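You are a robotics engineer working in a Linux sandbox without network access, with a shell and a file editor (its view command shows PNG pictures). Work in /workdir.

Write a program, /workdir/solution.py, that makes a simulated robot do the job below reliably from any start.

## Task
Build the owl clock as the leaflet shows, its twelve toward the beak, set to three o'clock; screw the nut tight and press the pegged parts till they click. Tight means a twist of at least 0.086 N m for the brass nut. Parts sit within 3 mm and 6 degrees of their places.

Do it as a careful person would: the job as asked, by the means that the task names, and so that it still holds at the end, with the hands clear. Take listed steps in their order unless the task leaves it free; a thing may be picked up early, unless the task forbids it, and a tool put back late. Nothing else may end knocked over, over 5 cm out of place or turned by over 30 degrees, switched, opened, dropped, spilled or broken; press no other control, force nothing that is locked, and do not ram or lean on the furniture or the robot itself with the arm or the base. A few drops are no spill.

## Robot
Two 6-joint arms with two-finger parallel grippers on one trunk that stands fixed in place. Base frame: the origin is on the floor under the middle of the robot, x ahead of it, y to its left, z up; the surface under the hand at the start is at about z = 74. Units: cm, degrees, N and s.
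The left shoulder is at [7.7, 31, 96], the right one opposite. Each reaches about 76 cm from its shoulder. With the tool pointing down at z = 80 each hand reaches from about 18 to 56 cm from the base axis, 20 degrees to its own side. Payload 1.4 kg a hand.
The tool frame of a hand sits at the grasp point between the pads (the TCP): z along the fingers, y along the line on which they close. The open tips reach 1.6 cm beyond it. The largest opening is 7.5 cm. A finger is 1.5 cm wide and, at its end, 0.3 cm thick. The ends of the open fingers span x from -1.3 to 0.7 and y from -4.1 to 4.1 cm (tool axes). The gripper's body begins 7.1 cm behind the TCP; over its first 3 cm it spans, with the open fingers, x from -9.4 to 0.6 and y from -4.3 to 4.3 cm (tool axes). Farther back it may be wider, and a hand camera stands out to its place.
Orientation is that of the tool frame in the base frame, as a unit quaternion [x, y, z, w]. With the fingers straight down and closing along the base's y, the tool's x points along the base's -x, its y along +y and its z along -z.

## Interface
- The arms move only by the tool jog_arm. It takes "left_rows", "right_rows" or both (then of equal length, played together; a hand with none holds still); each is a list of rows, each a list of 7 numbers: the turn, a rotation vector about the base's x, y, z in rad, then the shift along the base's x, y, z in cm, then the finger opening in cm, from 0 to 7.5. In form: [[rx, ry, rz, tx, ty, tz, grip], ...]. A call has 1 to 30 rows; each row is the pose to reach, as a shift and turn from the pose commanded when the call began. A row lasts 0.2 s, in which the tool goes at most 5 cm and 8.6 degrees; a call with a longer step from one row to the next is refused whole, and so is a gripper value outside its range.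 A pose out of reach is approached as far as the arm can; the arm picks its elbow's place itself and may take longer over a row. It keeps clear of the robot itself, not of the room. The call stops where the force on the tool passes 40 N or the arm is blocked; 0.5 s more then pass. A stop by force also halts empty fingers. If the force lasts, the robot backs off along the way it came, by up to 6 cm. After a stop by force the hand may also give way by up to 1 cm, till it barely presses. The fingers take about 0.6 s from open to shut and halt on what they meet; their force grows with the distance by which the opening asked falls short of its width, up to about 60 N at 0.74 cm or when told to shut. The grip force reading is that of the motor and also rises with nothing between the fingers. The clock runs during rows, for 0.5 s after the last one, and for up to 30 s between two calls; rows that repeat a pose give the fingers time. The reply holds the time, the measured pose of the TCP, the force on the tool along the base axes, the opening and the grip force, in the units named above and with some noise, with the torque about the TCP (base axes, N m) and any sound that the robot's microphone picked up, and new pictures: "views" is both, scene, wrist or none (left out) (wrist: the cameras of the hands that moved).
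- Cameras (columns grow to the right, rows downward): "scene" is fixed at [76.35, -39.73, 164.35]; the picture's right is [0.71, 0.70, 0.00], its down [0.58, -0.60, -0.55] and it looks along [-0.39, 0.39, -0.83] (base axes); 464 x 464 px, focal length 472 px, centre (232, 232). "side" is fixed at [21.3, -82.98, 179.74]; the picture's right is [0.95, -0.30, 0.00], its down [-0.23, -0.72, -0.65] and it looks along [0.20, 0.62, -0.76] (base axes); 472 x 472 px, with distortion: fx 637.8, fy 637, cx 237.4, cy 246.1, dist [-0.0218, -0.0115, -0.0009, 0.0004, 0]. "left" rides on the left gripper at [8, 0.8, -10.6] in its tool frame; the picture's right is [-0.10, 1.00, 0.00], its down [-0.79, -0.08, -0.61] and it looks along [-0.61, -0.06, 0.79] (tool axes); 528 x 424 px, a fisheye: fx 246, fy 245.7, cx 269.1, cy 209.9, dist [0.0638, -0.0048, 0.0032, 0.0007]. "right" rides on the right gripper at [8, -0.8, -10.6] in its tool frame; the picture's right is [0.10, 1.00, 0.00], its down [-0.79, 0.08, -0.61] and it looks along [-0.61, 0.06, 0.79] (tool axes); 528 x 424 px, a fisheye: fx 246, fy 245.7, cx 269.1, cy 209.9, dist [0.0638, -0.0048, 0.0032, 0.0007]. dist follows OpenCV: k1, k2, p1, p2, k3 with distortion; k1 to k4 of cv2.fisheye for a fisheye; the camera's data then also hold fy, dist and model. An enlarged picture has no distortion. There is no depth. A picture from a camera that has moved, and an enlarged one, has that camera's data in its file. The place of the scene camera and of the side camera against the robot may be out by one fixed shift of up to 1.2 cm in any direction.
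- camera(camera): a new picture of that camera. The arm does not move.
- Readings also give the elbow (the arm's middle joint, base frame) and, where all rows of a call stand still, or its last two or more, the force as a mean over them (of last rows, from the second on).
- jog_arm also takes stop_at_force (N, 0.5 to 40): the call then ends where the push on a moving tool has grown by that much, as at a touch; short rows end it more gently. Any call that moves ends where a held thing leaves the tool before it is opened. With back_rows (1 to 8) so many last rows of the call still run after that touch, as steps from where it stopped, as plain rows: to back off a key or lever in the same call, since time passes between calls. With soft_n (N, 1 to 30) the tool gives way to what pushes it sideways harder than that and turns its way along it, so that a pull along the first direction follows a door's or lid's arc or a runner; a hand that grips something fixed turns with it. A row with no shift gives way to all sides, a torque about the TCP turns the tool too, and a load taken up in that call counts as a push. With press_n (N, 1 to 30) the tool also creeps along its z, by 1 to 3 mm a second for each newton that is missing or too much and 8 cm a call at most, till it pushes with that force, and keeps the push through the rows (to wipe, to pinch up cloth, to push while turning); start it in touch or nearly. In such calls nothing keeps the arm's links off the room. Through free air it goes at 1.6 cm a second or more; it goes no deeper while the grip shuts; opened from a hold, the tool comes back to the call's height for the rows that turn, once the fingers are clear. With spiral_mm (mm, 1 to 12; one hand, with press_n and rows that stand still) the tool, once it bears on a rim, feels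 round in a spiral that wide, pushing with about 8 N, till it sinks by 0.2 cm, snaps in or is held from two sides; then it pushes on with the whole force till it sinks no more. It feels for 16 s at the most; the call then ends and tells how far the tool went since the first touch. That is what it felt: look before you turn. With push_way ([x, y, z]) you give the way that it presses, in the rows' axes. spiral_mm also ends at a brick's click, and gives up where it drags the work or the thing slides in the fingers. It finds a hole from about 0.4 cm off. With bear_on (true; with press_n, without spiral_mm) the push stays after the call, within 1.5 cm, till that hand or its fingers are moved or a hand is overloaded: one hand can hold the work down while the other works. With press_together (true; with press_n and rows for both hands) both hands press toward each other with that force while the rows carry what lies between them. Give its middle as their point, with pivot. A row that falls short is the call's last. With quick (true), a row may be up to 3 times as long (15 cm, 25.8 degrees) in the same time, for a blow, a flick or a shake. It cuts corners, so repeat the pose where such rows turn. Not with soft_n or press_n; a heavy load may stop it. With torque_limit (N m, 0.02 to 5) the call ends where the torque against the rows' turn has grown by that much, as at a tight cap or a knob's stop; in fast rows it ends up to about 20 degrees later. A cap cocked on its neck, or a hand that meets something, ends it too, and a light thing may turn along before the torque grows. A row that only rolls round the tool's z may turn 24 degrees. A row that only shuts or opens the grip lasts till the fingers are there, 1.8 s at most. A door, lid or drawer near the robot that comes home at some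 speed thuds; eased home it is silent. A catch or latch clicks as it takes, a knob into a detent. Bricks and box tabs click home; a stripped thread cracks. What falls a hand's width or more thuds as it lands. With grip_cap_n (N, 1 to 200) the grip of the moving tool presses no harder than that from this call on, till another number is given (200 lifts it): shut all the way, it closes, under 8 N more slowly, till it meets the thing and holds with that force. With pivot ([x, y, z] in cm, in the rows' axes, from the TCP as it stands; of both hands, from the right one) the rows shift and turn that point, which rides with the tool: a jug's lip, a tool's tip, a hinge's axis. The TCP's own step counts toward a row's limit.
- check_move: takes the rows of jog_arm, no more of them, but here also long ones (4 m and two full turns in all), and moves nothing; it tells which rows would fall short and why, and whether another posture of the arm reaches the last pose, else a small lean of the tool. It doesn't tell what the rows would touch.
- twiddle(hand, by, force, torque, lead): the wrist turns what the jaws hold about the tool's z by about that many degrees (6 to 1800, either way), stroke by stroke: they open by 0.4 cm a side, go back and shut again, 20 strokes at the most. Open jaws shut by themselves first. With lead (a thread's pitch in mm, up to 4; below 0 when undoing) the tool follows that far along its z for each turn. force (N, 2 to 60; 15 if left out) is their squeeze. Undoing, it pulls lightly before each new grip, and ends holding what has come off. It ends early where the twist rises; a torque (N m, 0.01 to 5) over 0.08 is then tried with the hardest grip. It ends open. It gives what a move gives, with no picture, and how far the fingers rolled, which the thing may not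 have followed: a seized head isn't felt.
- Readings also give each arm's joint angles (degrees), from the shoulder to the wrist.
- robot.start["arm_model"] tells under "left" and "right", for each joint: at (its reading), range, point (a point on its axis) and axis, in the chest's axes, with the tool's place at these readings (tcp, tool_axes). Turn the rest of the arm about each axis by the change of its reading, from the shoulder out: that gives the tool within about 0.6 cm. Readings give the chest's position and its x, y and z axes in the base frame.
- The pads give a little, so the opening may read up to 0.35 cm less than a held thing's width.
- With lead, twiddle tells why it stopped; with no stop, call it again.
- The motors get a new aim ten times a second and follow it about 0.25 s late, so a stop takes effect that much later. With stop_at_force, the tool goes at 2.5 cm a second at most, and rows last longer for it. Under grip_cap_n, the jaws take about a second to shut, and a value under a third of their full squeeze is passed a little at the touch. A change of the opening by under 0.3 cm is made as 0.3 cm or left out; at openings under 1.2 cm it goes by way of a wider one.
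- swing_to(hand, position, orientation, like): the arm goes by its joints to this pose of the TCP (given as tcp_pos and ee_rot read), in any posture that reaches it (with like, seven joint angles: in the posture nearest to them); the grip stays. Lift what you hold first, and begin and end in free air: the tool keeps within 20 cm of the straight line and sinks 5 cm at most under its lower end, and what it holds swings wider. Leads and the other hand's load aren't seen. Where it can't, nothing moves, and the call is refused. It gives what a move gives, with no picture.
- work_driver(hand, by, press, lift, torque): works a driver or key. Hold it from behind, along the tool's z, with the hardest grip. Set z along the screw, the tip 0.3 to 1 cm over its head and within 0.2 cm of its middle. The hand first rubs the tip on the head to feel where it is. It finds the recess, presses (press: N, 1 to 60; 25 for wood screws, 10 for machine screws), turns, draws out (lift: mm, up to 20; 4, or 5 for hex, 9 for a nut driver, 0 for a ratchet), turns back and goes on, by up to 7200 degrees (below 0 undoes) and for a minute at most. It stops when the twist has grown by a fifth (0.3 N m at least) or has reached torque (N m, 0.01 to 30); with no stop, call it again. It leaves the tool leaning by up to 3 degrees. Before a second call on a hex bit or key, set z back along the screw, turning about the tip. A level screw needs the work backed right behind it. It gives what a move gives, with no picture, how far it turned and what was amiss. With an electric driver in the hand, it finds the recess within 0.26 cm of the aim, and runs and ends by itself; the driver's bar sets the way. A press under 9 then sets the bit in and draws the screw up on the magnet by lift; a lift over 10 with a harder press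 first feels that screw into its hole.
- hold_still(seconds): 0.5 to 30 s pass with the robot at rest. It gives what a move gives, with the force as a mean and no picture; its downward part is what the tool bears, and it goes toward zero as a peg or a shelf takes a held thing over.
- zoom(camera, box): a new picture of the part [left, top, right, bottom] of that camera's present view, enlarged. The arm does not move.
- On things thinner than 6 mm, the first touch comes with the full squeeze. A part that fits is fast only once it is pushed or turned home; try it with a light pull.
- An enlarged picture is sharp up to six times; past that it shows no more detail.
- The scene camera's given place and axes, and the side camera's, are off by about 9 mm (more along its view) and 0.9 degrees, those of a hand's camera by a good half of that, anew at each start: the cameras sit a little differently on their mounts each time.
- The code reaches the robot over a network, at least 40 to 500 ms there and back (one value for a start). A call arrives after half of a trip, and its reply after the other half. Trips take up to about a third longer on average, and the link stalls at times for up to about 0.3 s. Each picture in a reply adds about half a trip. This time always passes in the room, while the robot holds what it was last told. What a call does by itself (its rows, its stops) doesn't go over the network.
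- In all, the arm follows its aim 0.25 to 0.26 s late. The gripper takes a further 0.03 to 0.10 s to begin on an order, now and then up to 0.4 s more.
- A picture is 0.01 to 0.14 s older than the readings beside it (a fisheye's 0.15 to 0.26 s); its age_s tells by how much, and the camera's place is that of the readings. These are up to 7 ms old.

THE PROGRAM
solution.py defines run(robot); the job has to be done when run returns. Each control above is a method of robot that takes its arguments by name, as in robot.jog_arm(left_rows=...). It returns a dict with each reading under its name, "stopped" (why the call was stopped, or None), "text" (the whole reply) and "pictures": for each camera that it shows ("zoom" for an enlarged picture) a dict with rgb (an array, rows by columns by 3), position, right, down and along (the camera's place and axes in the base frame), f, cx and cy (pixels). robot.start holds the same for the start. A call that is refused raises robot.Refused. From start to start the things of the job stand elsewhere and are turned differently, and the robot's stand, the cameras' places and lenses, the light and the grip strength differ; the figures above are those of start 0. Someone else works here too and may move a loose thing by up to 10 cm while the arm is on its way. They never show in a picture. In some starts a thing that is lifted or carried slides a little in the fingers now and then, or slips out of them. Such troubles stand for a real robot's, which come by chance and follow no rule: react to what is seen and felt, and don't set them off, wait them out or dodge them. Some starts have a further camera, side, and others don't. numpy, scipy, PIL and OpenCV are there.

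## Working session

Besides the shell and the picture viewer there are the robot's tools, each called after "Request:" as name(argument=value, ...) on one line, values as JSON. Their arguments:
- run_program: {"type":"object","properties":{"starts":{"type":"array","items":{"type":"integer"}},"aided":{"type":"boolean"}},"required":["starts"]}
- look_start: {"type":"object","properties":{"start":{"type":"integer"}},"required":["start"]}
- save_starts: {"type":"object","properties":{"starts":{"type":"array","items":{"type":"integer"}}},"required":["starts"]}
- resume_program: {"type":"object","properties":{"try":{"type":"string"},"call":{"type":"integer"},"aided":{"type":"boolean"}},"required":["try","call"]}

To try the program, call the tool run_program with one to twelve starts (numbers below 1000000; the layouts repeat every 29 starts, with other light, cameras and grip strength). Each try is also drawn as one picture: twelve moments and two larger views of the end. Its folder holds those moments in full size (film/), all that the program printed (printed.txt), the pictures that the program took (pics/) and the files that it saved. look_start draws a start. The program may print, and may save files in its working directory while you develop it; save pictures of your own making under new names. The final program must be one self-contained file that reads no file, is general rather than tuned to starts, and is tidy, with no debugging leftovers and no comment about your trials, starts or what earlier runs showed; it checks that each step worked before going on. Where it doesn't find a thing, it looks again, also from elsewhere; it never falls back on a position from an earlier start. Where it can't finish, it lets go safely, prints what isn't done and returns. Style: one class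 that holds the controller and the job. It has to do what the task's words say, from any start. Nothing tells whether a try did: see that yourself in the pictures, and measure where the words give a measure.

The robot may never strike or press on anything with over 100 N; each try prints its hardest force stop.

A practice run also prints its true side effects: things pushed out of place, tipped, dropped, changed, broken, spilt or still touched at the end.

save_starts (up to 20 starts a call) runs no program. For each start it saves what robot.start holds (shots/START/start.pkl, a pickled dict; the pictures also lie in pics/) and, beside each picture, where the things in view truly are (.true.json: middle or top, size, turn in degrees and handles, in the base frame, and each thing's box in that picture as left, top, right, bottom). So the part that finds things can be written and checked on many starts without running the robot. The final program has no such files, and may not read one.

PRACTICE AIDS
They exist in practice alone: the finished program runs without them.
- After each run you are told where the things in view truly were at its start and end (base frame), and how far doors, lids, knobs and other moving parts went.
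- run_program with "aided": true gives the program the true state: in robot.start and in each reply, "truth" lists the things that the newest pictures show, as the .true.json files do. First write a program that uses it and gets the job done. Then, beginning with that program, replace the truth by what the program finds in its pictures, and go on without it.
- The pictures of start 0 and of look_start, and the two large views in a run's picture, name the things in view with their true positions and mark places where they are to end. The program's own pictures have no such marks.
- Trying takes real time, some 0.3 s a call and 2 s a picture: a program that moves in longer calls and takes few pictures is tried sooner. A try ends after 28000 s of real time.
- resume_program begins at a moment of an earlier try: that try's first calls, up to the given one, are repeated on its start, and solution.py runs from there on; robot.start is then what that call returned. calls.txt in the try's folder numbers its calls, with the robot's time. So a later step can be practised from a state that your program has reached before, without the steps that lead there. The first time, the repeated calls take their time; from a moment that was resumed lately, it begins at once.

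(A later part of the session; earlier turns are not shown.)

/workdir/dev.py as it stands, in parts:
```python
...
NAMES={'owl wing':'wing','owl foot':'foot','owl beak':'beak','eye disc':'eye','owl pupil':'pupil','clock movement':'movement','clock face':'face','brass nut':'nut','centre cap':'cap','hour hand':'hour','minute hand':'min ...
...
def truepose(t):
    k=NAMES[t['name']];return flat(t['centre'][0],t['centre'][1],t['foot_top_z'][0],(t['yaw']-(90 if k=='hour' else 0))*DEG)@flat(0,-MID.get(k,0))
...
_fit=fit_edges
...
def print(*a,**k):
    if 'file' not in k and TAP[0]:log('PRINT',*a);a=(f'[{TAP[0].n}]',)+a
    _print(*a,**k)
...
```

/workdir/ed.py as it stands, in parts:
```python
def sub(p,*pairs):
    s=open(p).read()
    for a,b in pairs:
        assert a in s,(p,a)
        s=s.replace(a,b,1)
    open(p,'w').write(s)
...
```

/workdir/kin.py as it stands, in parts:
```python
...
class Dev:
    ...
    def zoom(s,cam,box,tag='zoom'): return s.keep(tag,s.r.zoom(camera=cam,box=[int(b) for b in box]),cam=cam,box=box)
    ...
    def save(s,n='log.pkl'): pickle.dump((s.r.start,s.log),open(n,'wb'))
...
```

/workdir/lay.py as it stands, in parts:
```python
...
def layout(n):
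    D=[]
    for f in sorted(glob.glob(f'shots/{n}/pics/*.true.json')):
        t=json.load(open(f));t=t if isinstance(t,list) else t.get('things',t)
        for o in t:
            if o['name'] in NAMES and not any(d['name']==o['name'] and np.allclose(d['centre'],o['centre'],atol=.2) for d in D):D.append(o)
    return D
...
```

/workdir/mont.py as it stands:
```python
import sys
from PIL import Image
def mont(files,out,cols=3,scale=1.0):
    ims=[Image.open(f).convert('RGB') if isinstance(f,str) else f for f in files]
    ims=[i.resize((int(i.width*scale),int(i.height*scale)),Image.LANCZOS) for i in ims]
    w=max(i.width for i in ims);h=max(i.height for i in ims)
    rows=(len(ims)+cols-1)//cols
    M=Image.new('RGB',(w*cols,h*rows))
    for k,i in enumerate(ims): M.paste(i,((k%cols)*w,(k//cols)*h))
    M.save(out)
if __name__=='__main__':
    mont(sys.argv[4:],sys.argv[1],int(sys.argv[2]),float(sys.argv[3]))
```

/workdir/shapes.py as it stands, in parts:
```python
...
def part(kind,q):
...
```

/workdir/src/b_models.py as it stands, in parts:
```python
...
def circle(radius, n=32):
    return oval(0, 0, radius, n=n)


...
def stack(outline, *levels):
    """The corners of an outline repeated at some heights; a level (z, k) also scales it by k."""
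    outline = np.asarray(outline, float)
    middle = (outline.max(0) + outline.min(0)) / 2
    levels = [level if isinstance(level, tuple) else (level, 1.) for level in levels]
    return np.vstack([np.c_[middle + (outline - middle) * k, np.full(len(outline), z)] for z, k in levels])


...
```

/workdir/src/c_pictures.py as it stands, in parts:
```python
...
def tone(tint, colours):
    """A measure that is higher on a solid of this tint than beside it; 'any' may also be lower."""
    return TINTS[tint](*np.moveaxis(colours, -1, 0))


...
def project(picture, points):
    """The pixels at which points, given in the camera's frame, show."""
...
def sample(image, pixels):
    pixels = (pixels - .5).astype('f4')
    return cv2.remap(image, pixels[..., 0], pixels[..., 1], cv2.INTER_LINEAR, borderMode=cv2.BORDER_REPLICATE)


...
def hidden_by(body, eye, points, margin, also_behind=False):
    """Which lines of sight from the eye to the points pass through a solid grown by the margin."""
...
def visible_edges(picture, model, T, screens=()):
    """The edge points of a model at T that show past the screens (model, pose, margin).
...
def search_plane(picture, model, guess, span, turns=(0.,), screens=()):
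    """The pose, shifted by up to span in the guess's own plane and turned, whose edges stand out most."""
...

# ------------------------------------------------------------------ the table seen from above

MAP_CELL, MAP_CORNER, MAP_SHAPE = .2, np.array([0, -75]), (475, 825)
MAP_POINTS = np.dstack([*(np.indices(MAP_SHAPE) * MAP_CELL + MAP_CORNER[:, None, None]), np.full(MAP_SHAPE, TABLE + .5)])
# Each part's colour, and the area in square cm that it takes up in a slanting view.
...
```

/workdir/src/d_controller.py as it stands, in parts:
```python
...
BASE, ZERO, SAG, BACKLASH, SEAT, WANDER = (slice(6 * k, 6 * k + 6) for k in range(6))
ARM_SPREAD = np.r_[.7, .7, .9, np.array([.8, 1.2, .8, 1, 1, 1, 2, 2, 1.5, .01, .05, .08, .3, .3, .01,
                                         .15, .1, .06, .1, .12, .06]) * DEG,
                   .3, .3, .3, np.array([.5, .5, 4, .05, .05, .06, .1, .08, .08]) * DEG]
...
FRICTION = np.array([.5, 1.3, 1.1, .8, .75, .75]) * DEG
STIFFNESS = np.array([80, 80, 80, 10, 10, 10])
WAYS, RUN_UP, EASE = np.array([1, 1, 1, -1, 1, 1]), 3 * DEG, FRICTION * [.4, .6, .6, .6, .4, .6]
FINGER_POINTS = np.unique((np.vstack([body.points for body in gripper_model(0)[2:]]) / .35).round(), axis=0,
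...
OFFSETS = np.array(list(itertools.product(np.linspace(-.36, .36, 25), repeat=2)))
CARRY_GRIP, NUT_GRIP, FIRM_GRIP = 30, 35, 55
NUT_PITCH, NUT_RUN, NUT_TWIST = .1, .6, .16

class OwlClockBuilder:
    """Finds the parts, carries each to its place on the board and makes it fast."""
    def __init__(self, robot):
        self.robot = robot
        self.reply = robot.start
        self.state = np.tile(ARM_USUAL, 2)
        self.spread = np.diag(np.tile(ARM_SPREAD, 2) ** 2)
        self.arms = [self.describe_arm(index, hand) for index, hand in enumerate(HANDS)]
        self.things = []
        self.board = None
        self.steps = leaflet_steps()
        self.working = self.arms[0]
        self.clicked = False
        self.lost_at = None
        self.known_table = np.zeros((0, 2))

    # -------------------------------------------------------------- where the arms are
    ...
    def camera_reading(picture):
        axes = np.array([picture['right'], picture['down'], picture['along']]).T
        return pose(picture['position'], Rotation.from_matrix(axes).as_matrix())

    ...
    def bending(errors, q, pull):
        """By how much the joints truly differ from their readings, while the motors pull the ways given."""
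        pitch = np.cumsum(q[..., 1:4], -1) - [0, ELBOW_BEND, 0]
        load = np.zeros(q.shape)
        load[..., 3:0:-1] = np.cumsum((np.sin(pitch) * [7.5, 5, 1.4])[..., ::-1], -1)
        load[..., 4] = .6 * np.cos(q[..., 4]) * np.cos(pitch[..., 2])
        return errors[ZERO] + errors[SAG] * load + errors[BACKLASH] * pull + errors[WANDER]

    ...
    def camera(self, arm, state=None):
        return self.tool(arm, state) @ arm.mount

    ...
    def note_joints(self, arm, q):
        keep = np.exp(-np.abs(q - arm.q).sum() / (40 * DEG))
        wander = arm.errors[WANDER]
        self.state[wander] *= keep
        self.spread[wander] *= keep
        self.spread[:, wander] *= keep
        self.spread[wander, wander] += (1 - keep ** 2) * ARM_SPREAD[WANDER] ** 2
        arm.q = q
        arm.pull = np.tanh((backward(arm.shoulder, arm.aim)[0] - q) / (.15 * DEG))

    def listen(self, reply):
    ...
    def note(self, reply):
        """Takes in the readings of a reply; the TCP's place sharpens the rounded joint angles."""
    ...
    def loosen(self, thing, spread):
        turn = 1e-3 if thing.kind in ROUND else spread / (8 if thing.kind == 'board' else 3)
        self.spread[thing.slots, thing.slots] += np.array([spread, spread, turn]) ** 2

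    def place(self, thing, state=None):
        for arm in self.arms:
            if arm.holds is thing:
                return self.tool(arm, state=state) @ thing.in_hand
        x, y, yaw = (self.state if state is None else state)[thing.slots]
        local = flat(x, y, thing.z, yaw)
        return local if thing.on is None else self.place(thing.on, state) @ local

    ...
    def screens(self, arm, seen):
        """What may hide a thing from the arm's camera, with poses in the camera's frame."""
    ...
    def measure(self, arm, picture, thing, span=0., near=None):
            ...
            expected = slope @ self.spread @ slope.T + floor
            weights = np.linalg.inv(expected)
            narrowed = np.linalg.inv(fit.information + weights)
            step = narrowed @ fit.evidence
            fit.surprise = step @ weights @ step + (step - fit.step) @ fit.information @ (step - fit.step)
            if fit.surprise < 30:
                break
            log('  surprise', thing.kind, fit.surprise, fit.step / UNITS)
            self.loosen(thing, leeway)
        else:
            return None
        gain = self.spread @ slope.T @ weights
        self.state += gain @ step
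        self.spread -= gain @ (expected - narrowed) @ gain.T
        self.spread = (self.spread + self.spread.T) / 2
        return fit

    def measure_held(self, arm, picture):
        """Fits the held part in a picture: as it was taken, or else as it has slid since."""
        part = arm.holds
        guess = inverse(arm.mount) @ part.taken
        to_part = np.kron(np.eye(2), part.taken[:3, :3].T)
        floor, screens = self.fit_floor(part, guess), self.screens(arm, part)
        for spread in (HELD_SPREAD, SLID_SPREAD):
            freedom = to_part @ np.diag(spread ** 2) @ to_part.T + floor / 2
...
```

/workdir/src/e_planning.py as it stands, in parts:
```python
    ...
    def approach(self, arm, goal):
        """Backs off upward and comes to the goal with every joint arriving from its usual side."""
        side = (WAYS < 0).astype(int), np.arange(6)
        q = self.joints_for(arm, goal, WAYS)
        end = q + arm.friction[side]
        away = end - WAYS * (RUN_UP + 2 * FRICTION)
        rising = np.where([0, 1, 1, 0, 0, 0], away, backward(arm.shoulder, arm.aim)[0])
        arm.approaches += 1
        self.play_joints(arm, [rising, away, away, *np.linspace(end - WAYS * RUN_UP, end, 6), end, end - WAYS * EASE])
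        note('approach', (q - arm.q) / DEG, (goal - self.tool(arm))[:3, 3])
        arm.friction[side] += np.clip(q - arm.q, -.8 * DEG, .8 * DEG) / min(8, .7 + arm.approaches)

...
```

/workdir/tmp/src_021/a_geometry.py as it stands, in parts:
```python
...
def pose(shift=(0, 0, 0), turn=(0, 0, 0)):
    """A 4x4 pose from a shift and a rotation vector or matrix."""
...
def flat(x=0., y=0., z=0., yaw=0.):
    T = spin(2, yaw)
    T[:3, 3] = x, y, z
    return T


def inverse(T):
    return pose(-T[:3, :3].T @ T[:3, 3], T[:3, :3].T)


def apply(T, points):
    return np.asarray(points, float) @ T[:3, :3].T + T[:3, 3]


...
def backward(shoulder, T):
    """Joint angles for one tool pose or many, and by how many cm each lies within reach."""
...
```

View /workdir/tmp/m.png

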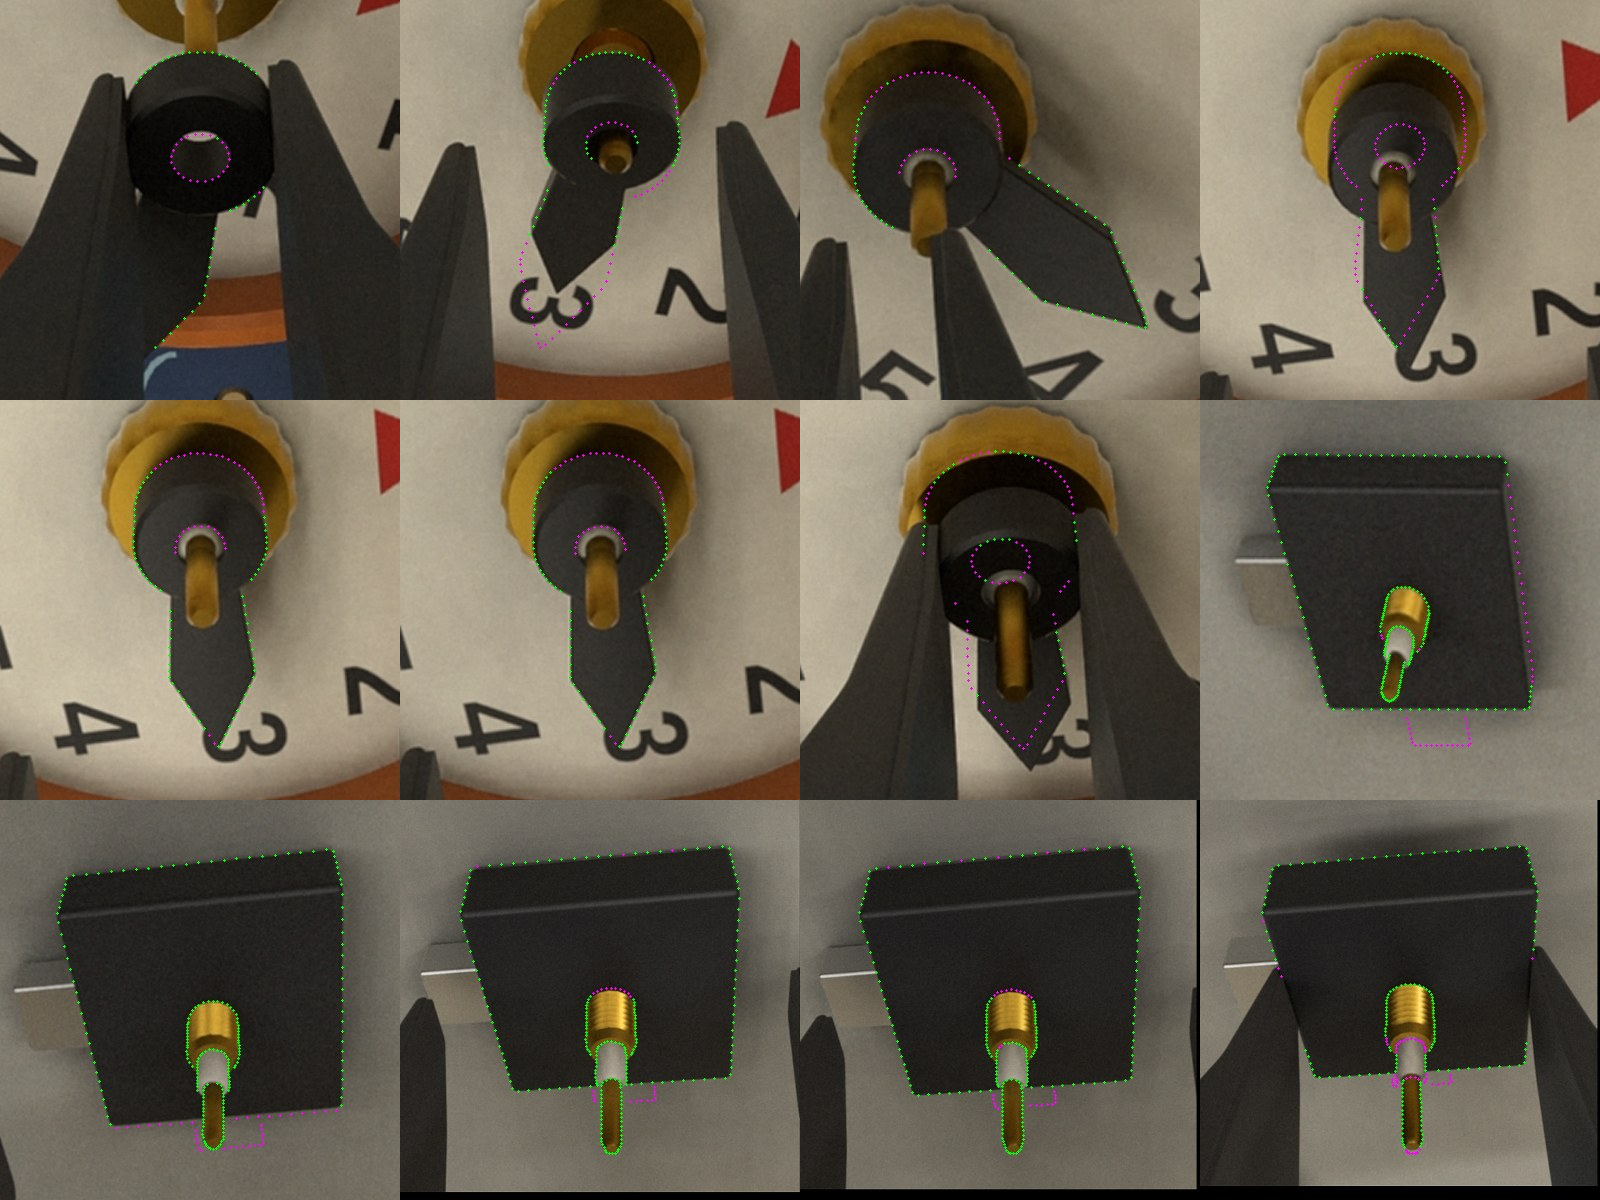

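```bash
cd /workdir && cat lay.py; ls runs/022_start1 runs/025_start3; ls runs/022_start1/pics | head -8; ls runs/022_start1/pics | wc -l; f=$(ls runs/022_start1/pics/*zoom.json | head -1); cat $f; du -sh runs; df -h /workdir | tail -1; cat t4.py | head -40
```

```text
import json,os,glob,numpy as np
from shapes import *
def layout(n):
    D=[]
    for f in sorted(glob.glob(f'shots/{n}/pics/*.true.json')):
        t=json.load(open(f));t=t if isinstance(t,list) else t.get('things',t)
        for o in t:
            if o['name'] in NAMES and not any(d['name']==o['name'] and np.allclose(d['centre'],o['centre'],atol=.2) for d in D):D.append(o)
    return D
if __name__=='__main__':
  for n in range(15):
    D=layout(n);s=pickle.load(open(f'shots/{n}/start.pkl','rb'))
    print(n,len(D),' '.join(f"{NAMES[o['name']][:4]}({o['centre'][0]:.0f},{o['centre'][1]:.0f},{o['yaw']:.0f})" for o in sorted(D,key=lambda o:list(NAMES).index(o['name']))),np.round(s['left_tcp_pos']),np.round(s['right_tcp_pos']))
runs/022_start1:
calls.txt
film
film.png
pics
printed.txt
solution.py
survey.pkl

runs/025_start3:
calls.txt
film
film.png
fits
log.txt
notes.txt
pics
printed.txt
solution.py
step0.pkl
step1.pkl
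step2.pkl
step3.pkl
step4.pkl
step5.pkl
step6.pkl
step7.pkl
step8.pkl
survey.pkl
000_left.json
000_left.png
000_right.json
000_right.png
000_scene.json
000_scene.png
000_side.json
000_side.png
32
{"position": [16.55, -22.7, 105.89], "right": [-0.089, 0.9954, -0.0334], "down": [0.4943, 0.0733, 0.8662], "along": [0.8647, 0.0606, -0.4986], "f": 786.1, "cx": 271.4, "cy": 331.5, "age_s": 0.205}1.9G	runs
/dev/vda        252G  3.3G   78G   4% /
from dev import *
from mont import mont
from lay import layout
A={}
for n in (1,2,5,6,7,9,11,12):
    D=pickle.load(open(f'runs/022_start{n}/survey.pkl','rb'))
    j=OwlClockBuilder(Record(start=pickle.load(open(f'shots/{n}/start.pkl','rb'))))
    for t in layout(n):j.put(j.add_thing(NAMES[t['name']],truepose(t)),truepose(t),spread=.1)
    j.board=j.named('board')[0];seen=set();false=[]
    for hand,p,C,mount,gap,truth in [D[k] for k in(2,0,1,5,3,4)]:
        arm=j.arms[HANDS.index(hand)];arm.mount=mount;arm.gap=gap
        j.note_joints(arm,backward(arm.shoulder,j.camera_reading(p)@inverse(arm.given_mount))[0]);arm.pull*=0
        p=dict(p,smooth=cv2.GaussianBlur(p['rgb'].astype('f4'),(0,0),.7))
        f=j.measure(arm,p,j.board,5)
        v=top_view(p,j.camera(arm),j.screens(arm,j.board)[:2]);t0=time.time();B=find_board(v);t1=time.time()
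        print(None if B is None else six(inverse(j.place(j.board))@B)[[0,1,5]],end=' ')
        for b in find_blobs(v,v['bare']):
            t=min(j.things,key=lambda t:np.linalg.norm(apply(j.place(t),[*middle_of(t.model),0])[:2]-b.middle[:2]));d=np.linalg.norm(apply(j.place(t),[*middle_of(t.model),0])[:2]-b.middle[:2])
            if d<3 and t.kind in b.kinds:seen.add(id(t));A.setdefault(t.kind,[]).append((b.area,d))
            else:false.append((b.kinds[0],b.middle[:2].round().tolist(),round(b.area,1)))
    print('\n',n,'missed',[(t.kind,six(j.place(t))[:2]) for t in j.things if id(t) not in seen and t.kind!='board'],'false',false,round(t1-t0,2))
for k,v in A.items():print(k,len(v),np.min(v,0),np.median(v,0),np.max(v,0))
```

```bash
cd /workdir && cat > ds.py <<'E'
"""dataset helper: pictures of a run + refit of a kind near its true start pose"""
from dev import *
import json
from lay import layout
def load(f):
    p=json.load(open(f));p['rgb']=np.array(Image.open(f[:-5]+'.png').convert('RGB'));p['smooth']=cv2.GaussianBlur(p['rgb'].astype('f4'),(0,0),.7);return p
def views(run,kind,maxn=6,near=60):
    n=int(run.split('start')[1]);out=[]
    for t in layout(n):
        if NAMES[t['name']]!=kind:continue
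        P=truepose(t)
        for f in sorted(glob.glob(f'runs/{run}/pics/*zoom.json')):
            p=json.load(open(f));C=OwlClockBuilder.camera_reading(p);G=inverse(C)@P
            if G[2,3]<3 or np.linalg.norm(G[:3,3])>near:continue
            u=project(p,G[:3,3]);s=p['f']/G[2,3]
            if np.abs(u-264).max()>60+3*s:continue
            p=load(f);m=MODELS[kind]
            st=search_plane(p,m,G,3.,np.arange(-2,3)*4*DEG)
            fit=_fit(p,m,st,np.diag([.5,.5,1.,.06,.06,1e-3 if kind in ROUND else .15])**2,(),None,(16,10,6,4,3))
            if fit.score>.6:out.append((f,p,fit))
            if len(out)>=maxn:break
    return out
from dev import _fit
E
cat > t9.py <<'E'
from ds import *
D=[]
for run in sorted(os.listdir('runs')):
    if run[:3] in('018','025') or run[:3]=='022':
        v=views(run,'movement',4);print(run,[(os.path.basename(f)[:3],round(x.score,2),round(x.pose[2,3])) for f,p,x in v])
        D+=[(f,{k:a for k,a in p.items() if k!='smooth'},x.pose) for f,p,x in v]
pickle.dump(D,open('tmp/mov.pkl','wb'))
E
python3 t9.py
```

```text
018_start0 [('717', np.float64(0.97), 19), ('719', np.float64(0.91), 16), ('724', np.float64(0.93), 15), ('726', np.float64(0.91), 15)]
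022_start1 []
022_start11 []
022_start12 []
022_start14 []
022_start2 []
022_start4 []
022_start5 []
022_start6 []
022_start7 []
022_start9 []
025_start1 [('087', np.float64(0.82), 38), ('580', np.float64(0.9), 19), ('582', np.float64(0.91), 17), ('585', np.float64(0.93), 16)]
025_start2 [('085', np.float64(0.89), 32), ('802', np.float64(0.94), 18), ('804', np.float64(0.96), 15), ('806', np.float64(0.93), 16)]
025_start3 [('087', np.float64(0.83), 30), ('485', np.float64(0.93), 18), ('488', np.float64(0.91), 15), ('490', np.float64(0.87), 15)]
025_start6 [('087', np.float64(0.79), 41), ('653', np.float64(0.96), 20), ('655', np.float64(0.87), 18), ('659', np.float64(0.62), 17)]
```

```bash
cd /workdir && cat > t9b.py <<'E'
from ds import *
D=pickle.load(open('tmp/mov.pkl','rb'));fs=[]
for i,(f,p,T) in enumerate(D):
    if i%4 in(0,1):
        im=p['rgb'].copy();u=project(p,apply(T,stack(box(0,0,4.5),0,2)));c=(u.max(0)+u.min(0))/2;s=np.ptp(u,axis=0).max()/2;k=200/s
        im=cv2.warpAffine(im,np.array([[k,0,-(c[0]-s)*k],[0,k,-(c[1]-s)*k]]),(400,400),flags=cv2.INTER_CUBIC)
        for q in (project(p,apply(T,MODELS['movement'][1].corners))-c+s)*k:cv2.circle(im,(int(q[0]),int(q[1])),1,(255,0,0),-1)
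        Image.fromarray(im).save(f'tmp/v{i}.png');fs.append(f'tmp/v{i}.png')
os.system('python3 mont.py tmp/m.png 4 1 '+' '.join(fs))
E
python3 t9b.py
```

```text
(no output)
```

View /workdir/tmp/m.png

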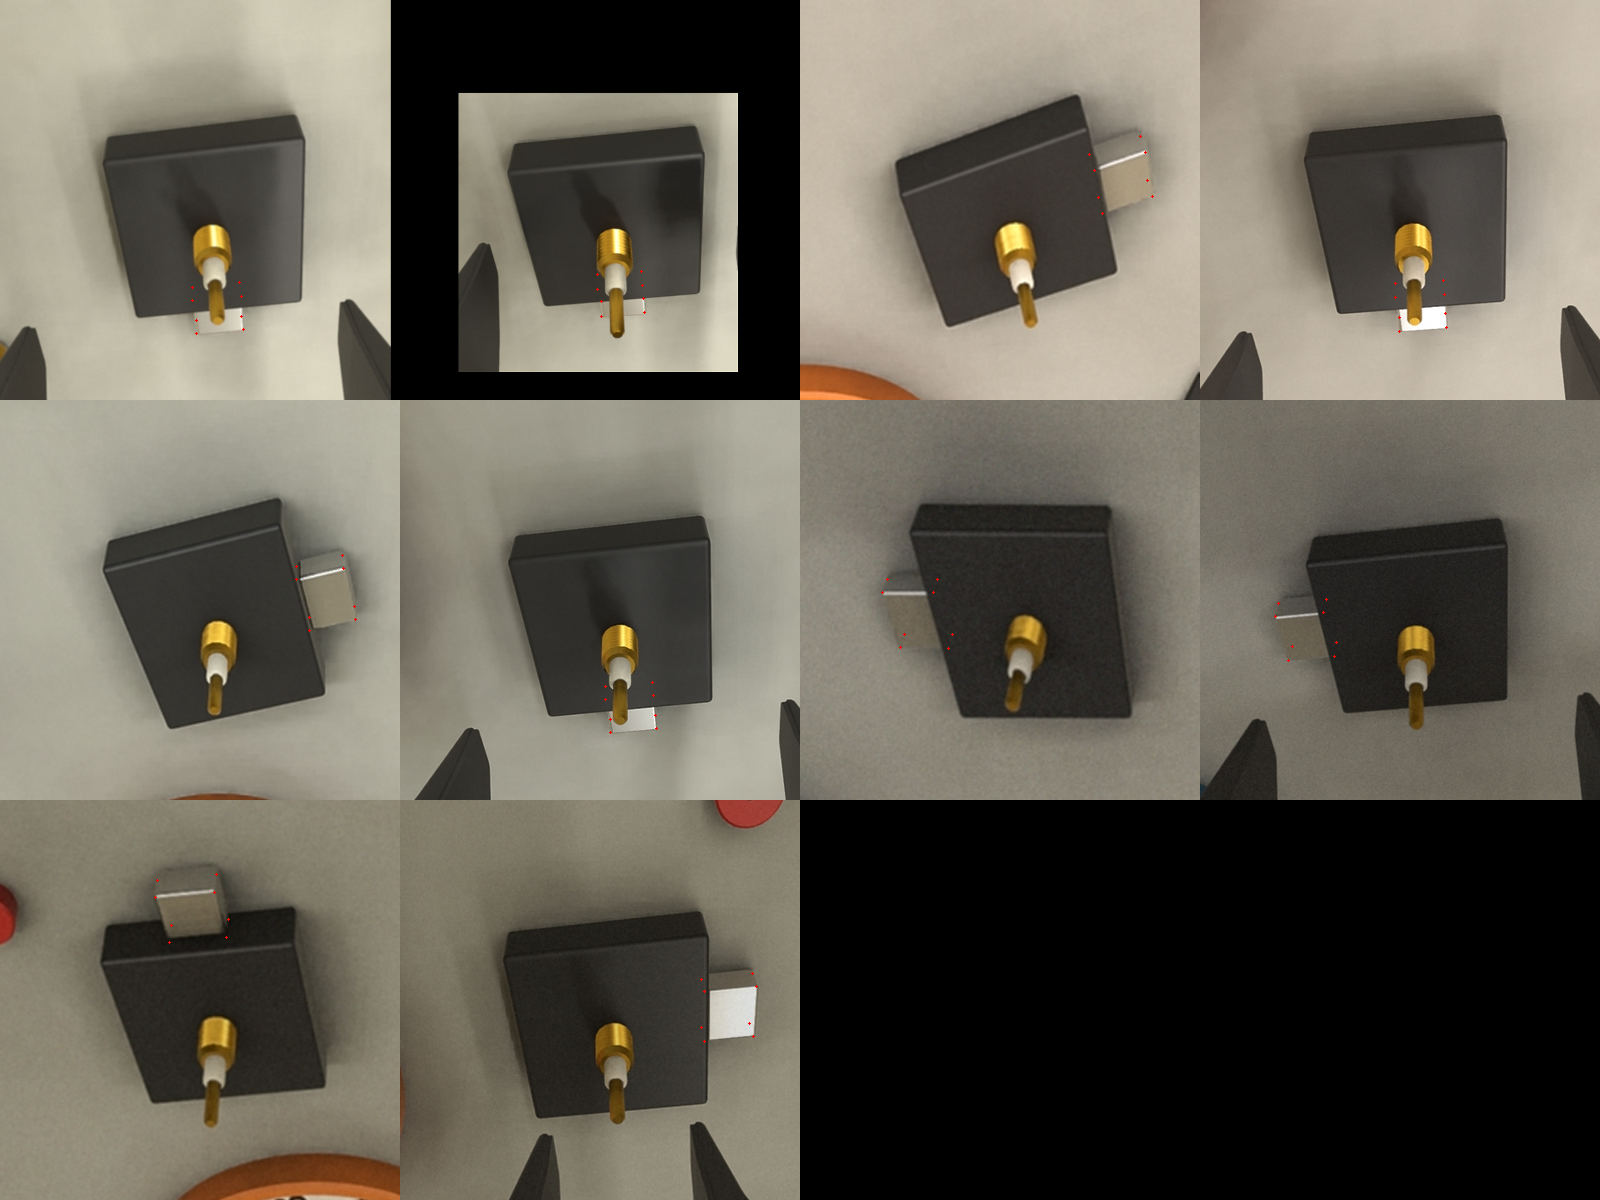

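```bash
cd /workdir && python3 - <<'E'
import re
for r in ('025_start1','025_start2','025_start3','025_start6'):
    print(r);cur=[]
    for l in open(f'runs/{r}/log.txt'):
        if 'heard' in l:cur.append('*'+l.split('heard:')[1].strip()[:5])
        m=re.match(r'\[\d+\] push (\d+)',l)
        if m:cur.append(m[1])
        if ' seat ' in l and cur:cur.append('|')
        m=re.match(r'\[\d+\] DONE (\d+) (\w+) (.*)',l)
        if m:print('  ',m[2],' '.join(cur).strip('| '),'  ',m[3][:90]);cur=[]
E
sed -n '905,916p' runs/025_start6/calls.txt | cut -c1-260; tail -25 runs/025_start6/printed.txt | cut -c1-200
```

```text
025_start1
   wing 5 9 *snap 13    [([8.83, 0.71, 1.2, 0.0], 0)]
   wing 5 9 *snap 13    [([-8.77, 0.74, 1.2, 0.0], 0), ([8.83, 0.71, 1.2, 0.0], 0)]
   foot 5 9 13 17 *snap 21    [([3.42, -8.13, 1.2, 0.0], 0)]
   foot 5 9 13 *snap 17    [([3.42, -8.13, 1.2, 0.0], 0), ([-3.32, -8.12, 1.2, 1.0], 0)]
   beak 5 9 13 *snap 17    [([-0.0, 8.27, 1.2, 0.0], 0)]
   eye     [([3.61, 11.51, 1.2, -26.0], 0)]
   eye     [([-3.62, 11.57, 1.2, -123.0], 0), ([3.61, 11.51, 1.2, -26.0], 0)]
   pupil 5 *snap 9    [([3.51, 11.52, 2.1, -143.0], 0)]
   pupil 5 9 *snap 13    [([-3.63, 11.47, 2.1, 143.0], 0), ([3.51, 11.52, 2.1, -143.0], 0)]
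   movement 5 9 13 17 21 25 | 6 12 *snap 17    [([0.05, 0.03, 1.2, -1.0], 0)]
   face     [([0.09, 0.02, 2.8, 0.0], 0)]
   nut     [([0.05, -0.07, 3.2, -11.0], 0)]
   hour 5 9 *snap 13    [([-0.02, -0.03, 4.1, -88.0], 0)]
   minute 5 9 *snap 13    [([0.07, -0.13, 5.0, 1.0], 0)]
   cap 5 9 13 *snap 17    [([0.05, -0.07, 5.8, -166.0], 0)]
025_start2
   wing 5 *snap 9    [([8.7, 0.65, 1.2, 0.0], 0)]
   wing 5 *snap 9    [([8.8, 0.65, 1.2, 0.0], 0), ([-8.79, 0.85, 1.2, -1.0], 0)]
   foot 5 *snap 9    [([3.51, -8.04, 1.2, 1.0], 0)]
   foot 5 9 13 *snap 17    [([3.51, -8.04, 1.2, 1.0], 0), ([-3.28, -8.06, 1.2, 0.0], 0)]
   beak 5 *snap 9    [([0.02, 8.35, 1.2, 1.0], 0)]
   eye     [([3.7, 11.45, 1.2, -50.0], 0)]
   eye     [([3.7, 11.45, 1.2, -50.0], 0), ([-3.5, 11.55, 1.2, -70.0], 0)]
   pupil 5 9 *snap 13    [([3.7, 11.45, 2.1, -138.0], 0)]
   pupil 5 9 *snap 13    [([3.7, 11.45, 2.1, -138.0], 0), ([-3.5, 11.55, 2.1, -165.0], 0)]
   movement 5 9 13 *snap 17    [([-0.01, 0.05, 1.2, -1.0], 0)]
   face     [([0.0, 0.05, 2.8, 0.0], 0)]
025_start3
   wing 5 *snap 9    [([8.73, 0.6, 1.2, 0.0], 0)]
   wing 5 *snap 9    [([8.73, 0.6, 1.2, 0.0], 0), ([-8.9, 0.68, 1.2, 0.0], 0)]
   foot 5 9 *snap 13    [([3.26, -8.15, 1.2, 0.0], 0)]
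   foot 5 *snap 9    [([-3.46, -8.1, 1.2, 0.0], 0), ([3.26, -8.15, 1.2, 0.0], 0)]
   beak 5 9 13 *snap 17    [([0.0, 8.26, 1.2, 0.0], 0)]
   eye     [([3.62, 11.35, 1.2, -167.0], 0)]
   eye     [([3.62, 11.35, 1.2, -167.0], 0), ([-3.59, 11.37, 1.2, -46.0], 0)]
   pupil *snap    [([3.61, 11.45, 2.1, -169.0], 0)]
   pupil 5 *snap 9    [([3.61, 11.55, 2.1, -169.0], 0), ([-3.6, 11.57, 2.1, -155.0], 0)]
025_start6
   wing 5 9 *snap 13    [([8.83, 0.61, 1.2, -1.0], 0)]
   wing 5 9 13 17 *snap 21    [([8.83, 0.61, 1.2, -1.0], 0), ([-8.78, 0.64, 1.2, 0.0], 0)]
   foot 5 9 *snap 13    [([3.32, -8.21, 1.2, -1.0], 0)]
   foot 5 9 13 17 *snap 21    [([-3.42, -8.11, 1.2, 0.0], 0), ([3.32, -8.21, 1.2, -1.0], 0)]
   beak 5 9 13 *snap 17    [([-0.0, 8.27, 1.2, 0.0], 0)]
   eye     [([3.7, 11.4, 1.2, -122.0], 0)]
   eye     [([-3.53, 11.46, 1.2, 146.0], 0), ([3.7, 11.4, 1.2, -122.0], 0)]
   pupil 5 9 *snap 13    [([3.7, 11.4, 2.1, 19.0], 0)]
   pupil 5 9 *snap 13    [([3.7, 11.4, 2.1, 19.0], 0), ([-3.53, 11.46, 2.1, -104.0], 0)]
   movement 5 9 13 *snap 17    [([-0.05, -0.06, 1.2, 0.0], 0)]
   face     [([0.09, 0.02, 2.8, 0.0], 0)]
   nut     [([0.05, -0.07, 3.2, 57.0], 0)]
905 1741.6 s zoom
906 1743.2 s jog_arm
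907 1744.2 s jog_arm
908 1746.0 s jog_arm
909 1746.2 s zoom
910 1748.0 s jog_arm
911 1749.0 s jog_arm
912 1750.8 s jog_arm
913 1751.0 s camera
914 1751.3 s zoom
915 1754.0 s jog_arm
916 1754.1 s camera
[115] Trying again: the wing has not followed the fingertips.
[126] Trying again: the wing has not followed the fingertips.
[258] Trying again: the beak is not where it was.
[812] Trying again: the nut has left the fingers.
[898] Trying again: the hour is not where it was.
[930] Trying again: the hour is not where it was.
[949] Trying again: the hour is not where it was.
[968] Trying again: the hour is not where it was.
[973] Trying again: the hour is not where it was.
[978] Trying again: the hour is not where it was.
[983] Trying again: the hour is not where it was.
[988] Trying again: the hour is not where it was.
[993] Trying again: the hour is not where it was.
[1011] Trying again: the hour is not where it was.
[1016] Trying again: the hour is not where it was.
[1021] Trying again: the hour is not where it was.
[1026] Trying again: the hour is not where it was.
[1026] Giving up: the hour cannot be put in its place. Not done: hour, minute, cap.
[1028] END {'wing': [[1.2, 0.0], [1.2, 1.0]], 'foot': [[1.2, 0.0], [1.2, 0.0]], 'beak': [[1.2, 1.0]], 'eye': [[1.2, 146.0], [1.2, -122.0]], 'pupil': [[2.1, 19.0], [2.1, -103.0]], 'movement': [[1.2, 0.
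```

```bash
cd /workdir && for s in 1 6; do grep -E "turned|retake" runs/025_start$s/log.txt | sed -E 's/ +/ /g; s/\[ /[/g' | cut -c1-130 | head -34; echo; done; grep -E "turned" runs/025_start2/log.txt | sed -E 's/ +/ /g; s/\[ /[/g' | cut -c1-130 | head -12
```

```text
[627] turned 0.6 -198.38 False 0.08 [([-0.01, 0.03, 3.7, -127.0], 0)]
[637] retake 3.74 [-0.13 0.27 0.29 -0.55 -0.29 -0.15] [([0.09, 0.02, 2.8, 0.0], 0)]
[640] turned 0.54 -219.72 False 0.06 [([-0.01, 0.03, 3.7, 12.0], 0)]
[649] retake 3.69 [-0.02 -0.14 0.08 0.1 0.07 -0.17] [([0.09, 0.02, 2.8, 0.0], 0)]
[652] turned 0.49 -219.47 False 0.1 [([-0.01, 0.03, 3.6, 150.0], 0)]
[662] retake 3.64 [-0.02 -0.07 -0.03 0.2 0.02 -0.03] [([0.09, 0.02, 2.8, 0.0], 0)]
[665] turned 0.44 -219.59 False 0.1 [([-0.01, 0.03, 3.5, -67.0], 0)]
[674] retake 3.58 [-0.12 0.05 0.04 -0.2 -0.07 -0.22] [([0.09, 0.02, 2.8, 0.0], 0)]
[677] turned 0.38 -219.54 False 0.06 [([-0.02, -0.07, 3.5, 74.0], 0)]
[686] retake 3.52 [-0.03 -0.07 -0.05 0.01 0.18 -0.31] [([0.09, 0.02, 2.8, 0.0], 0)]
[689] turned 0.32 -219.32 False 0.12 [([-0.02, -0.07, 3.4, -147.0], 0)]
[699] retake 3.47 [-0.05 0.03 -0.01 -0.08 -0.17 0.08] [([0.09, 0.02, 2.8, 0.0], 0)]
[702] turned 0.27 -219.77 False 0.11 [([-0.02, -0.07, 3.4, -5.0], 0)]
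[710] retake 3.41 [-0.07 -0.06 0.06 0.1 0.09 -0.04] [([0.09, 0.02, 2.8, 0.0], 0)]
[713] turned 0.21 -219.57 False 0.1 [([-0.01, 0.03, 3.3, 137.0], 0)]
[722] retake 3.35 [0.03 0.09 0.1 -0.23 -0.12 -0.09] [([-0.01, 0.03, 2.8, 0.0], 0)]
[725] turned 0.15 -219.67 False 0.08 [([-0.01, 0.03, 3.3, -84.0], 0)]
[734] retake 3.29 [0.08 -0.13 -0.06 0.15 0.12 0.08] [([-0.01, 0.03, 2.8, 0.0], 0)]
[738] turned 0.09 -219.22 False 0.13 [([-0.01, 0.03, 3.2, 57.0], 0)]
[747] retake 3.23 [-0.04 0.08 0.15 -0.23 -0.04 0.05] [([-0.01, 0.03, 2.8, 0.0], 0)]
[749] turned 0.03 -31.41 True -0.04 [([-0.01, 0.03, 3.2, 39.0], 0)]
[759] retake 3.23 [0.12 0.06 0.01 0.05 0.01 0.15] [([-0.01, 0.03, 2.8, 0.0], 0)]
[771] retake 3.2 [0.05 -0.06 -0. 0.17 -0.03 0.11] [([0.15, -0.08, 2.8, 1.0], 0)]
[773] turned 0.0 -22.04 True -0.09 [([0.05, -0.07, 3.2, -11.0], 0)]

[683] turned 0.54 -205.05 False 0.06 [([-0.02, -0.07, 3.7, -72.0], 0)]
[691] retake 3.7 [0.04 0.05 -0. 0.18 0.03 0.04] [([0.09, 0.02, 2.8, 0.0], 0)]
[694] turned 0.5 -218.84 False 0.09 [([-0.01, 0.03, 3.6, 70.0], 0)]
[702] retake 3.65 [-0.15 -0.12 0.05 0.16 -0.17 -0.2 ] [([0.09, 0.02, 2.8, 0.0], 0)]
[705] turned 0.45 -219.45 False 0.09 [([-0.01, 0.03, 3.6, -151.0], 0)]
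[713] retake 3.6 [-0.02 -0.11 -0.03 0.26 0.09 -0.09] [([0.09, 0.02, 2.8, 0.0], 0)]
[716] turned 0.4 -219.5 False 0.13 [([-0.01, 0.03, 3.5, -10.0], 0)]
[726] retake 3.56 [-0.11 -0.03 -0.06 0.11 -0.1 -0.08] [([0.09, 0.02, 2.8, 0.0], 0)]
[729] turned 0.36 -219.28 False 0.1 [([-0.01, 0.03, 3.5, 132.0], 0)]
[737] retake 3.5 [-0.03 0.07 0.07 0.04 -0.19 0.09] [([0.09, 0.02, 2.8, 0.0], 0)]
[740] turned 0.3 -218.98 False 0.11 [([-0.01, 0.03, 3.4, -88.0], 0)]
[749] retake 3.45 [-0.15 0.21 0.2 -0.6 -0.33 0.02] [([0.09, 0.02, 2.8, 0.0], 0)]
[752] turned 0.25 -219.09 False 0.06 [([-0.01, 0.03, 3.4, 51.0], 0)]
[760] retake 3.39 [-0.15 0.03 0.07 -0.34 -0.04 -0.14] [([0.09, 0.02, 2.8, 0.0], 0)]
[763] turned 0.19 -219.53 False 0.1 [([-0.01, 0.03, 3.3, -166.0], 0)]
[773] retake 3.34 [0.01 -0.06 -0.06 0.1 -0.14 0.04] [([0.09, 0.02, 2.8, 0.0], 0)]
[776] turned 0.14 -219.19 False 0.09 [([-0.01, 0.03, 3.3, -24.0], 0)]
[785] retake 3.28 [-0.21 -0.02 0.14 0.15 -0.14 -0.15] [([0.09, 0.02, 2.8, 0.0], 0)]
[788] turned 0.08 -215.07 True -0.09 [([-0.01, 0.03, 3.2, 118.0], 0)]
[798] retake 3.23 [0.05 -0. -0.04 0.11 -0.16 0.01] [([0.09, 0.02, 2.8, 0.0], 0)]
[802] turned 0.03 -218.45 False 0.34 [([-0.01, 0.03, 3.2, 57.0], 0)]
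[810] retake 3.21 [0.03 0.02 0.01 0.09 -0.11 0.15] [([-0.01, 0.03, 2.8, 0.0], 0)]
[820] retake 3.3 [-0.04 0.01 0.06 0.19 0.03 -0.08] [([0.06, 0.03, 2.8, 0.0], 0)]
[822] turned 0.1 -7.81 True -0.12 [([0.05, -0.07, 3.2, 57.0], 0)]

[838] turned 0.6 -198.28 False 0.08 [([0.0, -0.05, 3.7, -4.0], 0)]
[848] turned 0.56 -10.66 True -0.1 [([0.0, -0.05, 3.7, -17.0], 0)]
[862] turned 0.56 -219.25 False 0.11 [([0.0, -0.05, 3.7, 124.0], 0)]
[872] turned 0.51 -14.34 True -0.08 [([0.0, -0.05, 3.7, 110.0], 0)]
[883] turned 0.51 -12.09 True -0.08 [([0.0, 0.05, 3.7, 99.0], 0)]
[895] turned 0.51 -219.4 False 0.07 [([0.0, 0.05, 3.6, -120.0], 0)]
[906] turned 0.45 -17.1 True -0.09 [([0.07, -0.05, 3.6, -136.0], 0)]
[917] turned 0.45 -6.93 True -0.07 [([0.07, 0.05, 3.6, -142.0], 0)]
[928] turned 0.45 -10.95 True -0.08 [([0.07, 0.05, 3.6, -153.0], 0)]
[939] turned 0.45 -13.68 True -0.05 [([0.07, 0.05, 3.6, -164.0], 0)]
[951] turned 0.45 -13.71 True -0.12 [([0.07, 0.05, 3.6, -176.0], 0)]
[962] turned 0.44 -13.33 True -0.1 [([0.07, 0.05, 3.6, 172.0], 0)]
```

```bash
cd /workdir && python3 - <<'E'
from ed import *
# backlash as hysteresis; wander inflation on surprise
sub('src/d_controller.py',
("""        arm.q = q
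        arm.pull = np.tanh((backward(arm.shoulder, arm.aim)[0] - q) / (.15 * DEG))
""","""        arm.pull = np.clip(arm.pull + (q - arm.q) / PLAY, -1, 1)
        arm.q = q
"""),
('''"""By how much the joints truly differ from their readings, while the motors pull the ways given."""''',
 '''"""By how much the joints truly differ from their readings; pull tells which way each last went."""'''),
("STIFFNESS = np.array([80, 80, 80, 10, 10, 10])\n","STIFFNESS, PLAY = np.array([80, 80, 80, 10, 10, 10]), .2 * DEG\n"),
("""            self.loosen(thing, leeway)
        else:
""","""            self.loosen(thing, leeway)
            self.spread[arm.errors[WANDER], arm.errors[WANDER]] += (3 * ARM_SPREAD[WANDER]) ** 2
        else:
"""),
("NUT_PITCH, NUT_RUN, NUT_TWIST = .1, .6, .16","NUT_PITCH, NUT_RUN, NUT_TWIST = .1, .6, .12"),
("CARRY_GRIP, NUT_GRIP, FIRM_GRIP = 30, 35, 55","CARRY_GRIP, NUT_GRIP, FIRM_GRIP = 30, 32, 55"),
("""        self.lost_at = None
""","""        self.lost_at = None
        self.twists = []
"""),
("""        self.spread = (self.spread + self.spread.T) / 2
        return fit
""","""        self.spread = (self.spread + self.spread.T) / 2
        return fit

    def mind_tab(self, arm, picture, part):
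        \"\"\"Turns the loose movement's square by quarters, so that its tab lies where the picture shows it.\"\"\"
        seen = inverse(self.camera(arm)) @ self.place(part)
        marks = tab_marks(picture, seen, self.screens(arm, part))
        log('tab', marks * 100)
        self.state[part.slots[2]] += np.argmax(marks * [1.3, 1, 1, 1]) * np.pi / 2
"""))
sub('src/e_planning.py',
("""        note('approach',""","""        arm.pull = WAYS
        note('approach',"""))
sub('src/c_pictures.py',
("""

# ------------------------------------------------------------------ the table seen from above
""","""

def tab_marks(picture, T, screens):
    \"\"\"For each quarter turn of the movement at T, how sharp the picture is where its tab would be.

    The shiny tab may take on the table's colour. Only on the far side can it also lack a bright edge.
    \"\"\"
    body, tab = MODELS['movement'][:2]
    light = tone('any', picture['smooth'])
    size = picture['f'] / np.linalg.norm(T[:3, 3])
    sharp = np.abs(cv2.GaussianBlur(light, (0, 0), .025 * size) - cv2.GaussianBlur(light, (0, 0), .06 * size))
    sharp = cv2.dilate(sharp, np.ones((int(.25 * size) + 1,) * 2))
    marks = np.zeros(4)
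    for quarter in range(4):
        turned = T @ flat(yaw=quarter * np.pi / 2)
        eye = inverse(turned)[:3, 3]
        points = visible_edges(picture, [tab], turned, screens).points
        for other in MODELS['movement']:
            if other is not tab:
                points = points[~hidden_by(other, eye, points, .3, True)]
        if len(points) > 3:
            marks[quarter] = np.percentile(sample(sharp, project(picture, apply(turned, points))[None]), 80)
        if eye[1] < -abs(eye[0]) or len(points) <= 3:
            marks[quarter] = max(marks[quarter], .02)
    return marks


# ------------------------------------------------------------------ the table seen from above
"""))
E
cat > t9c.py <<'E'
from ds import *
for f,p,T in pickle.load(open('tmp/mov.pkl','rb')):
    p['smooth']=cv2.GaussianBlur(p['rgb'].astype('f4'),(0,0),.7);e=inverse(T)[:3,3]
    print(f[5:15],f[-13:-10],round(np.arctan2(e[0],e[1])/DEG),round(p['f']/T[2,3]),(tab_marks(p,T,())*100).round(1))
E
python3 t9c.py
```

```text
018_start0 717 -179 39 [7.5 0.4 0.5 0.6]
018_start0 719 -176 60 [ 2.   1.2  0.5 15.2]
018_start0 724 -175 49 [2.  4.2 0.5 6. ]
018_start0 726 -175 58 [2.  4.7 0.8 8. ]
025_start1 087 -88 21 [10.7  0.5  0.5  2. ]
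025_start1 580 -176 39 [10.2  0.5  0.8  0.8]
025_start1 582 -174 58 [11.6 15.9  0.8 15.1]
025_start1 585 -175 50 [2.  7.2 0.7 9.5]
025_start2 085 -67 23 [14.1  0.4  0.5  2. ]
025_start2 802 -174 38 [13.9  0.5  0.7  0.7]
025_start2 804 -173 60 [12.5  1.5  0.7 13. ]
025_start2 806 -173 59 [12.5 25.6  0.6 16.4]
025_start3 087 113 22 [11.6  2.   1.2  1.3]
025_start3 485 96 38 [19.6  2.   1.7  1.4]
025_start3 488 95 59 [23.7  2.  13.5  1.4]
025_start3 490 95 59 [24.2  2.   2.   1.4]
025_start6 087 16 21 [13.7  0.9  2.   1.1]
025_start6 653 -87 35 [13.   1.1  1.8  2. ]
025_start6 655 -88 52 [15.7  1.2  1.4  2. ]
025_start6 659 -87 44 [13.7  1.4  1.5  2. ]
```

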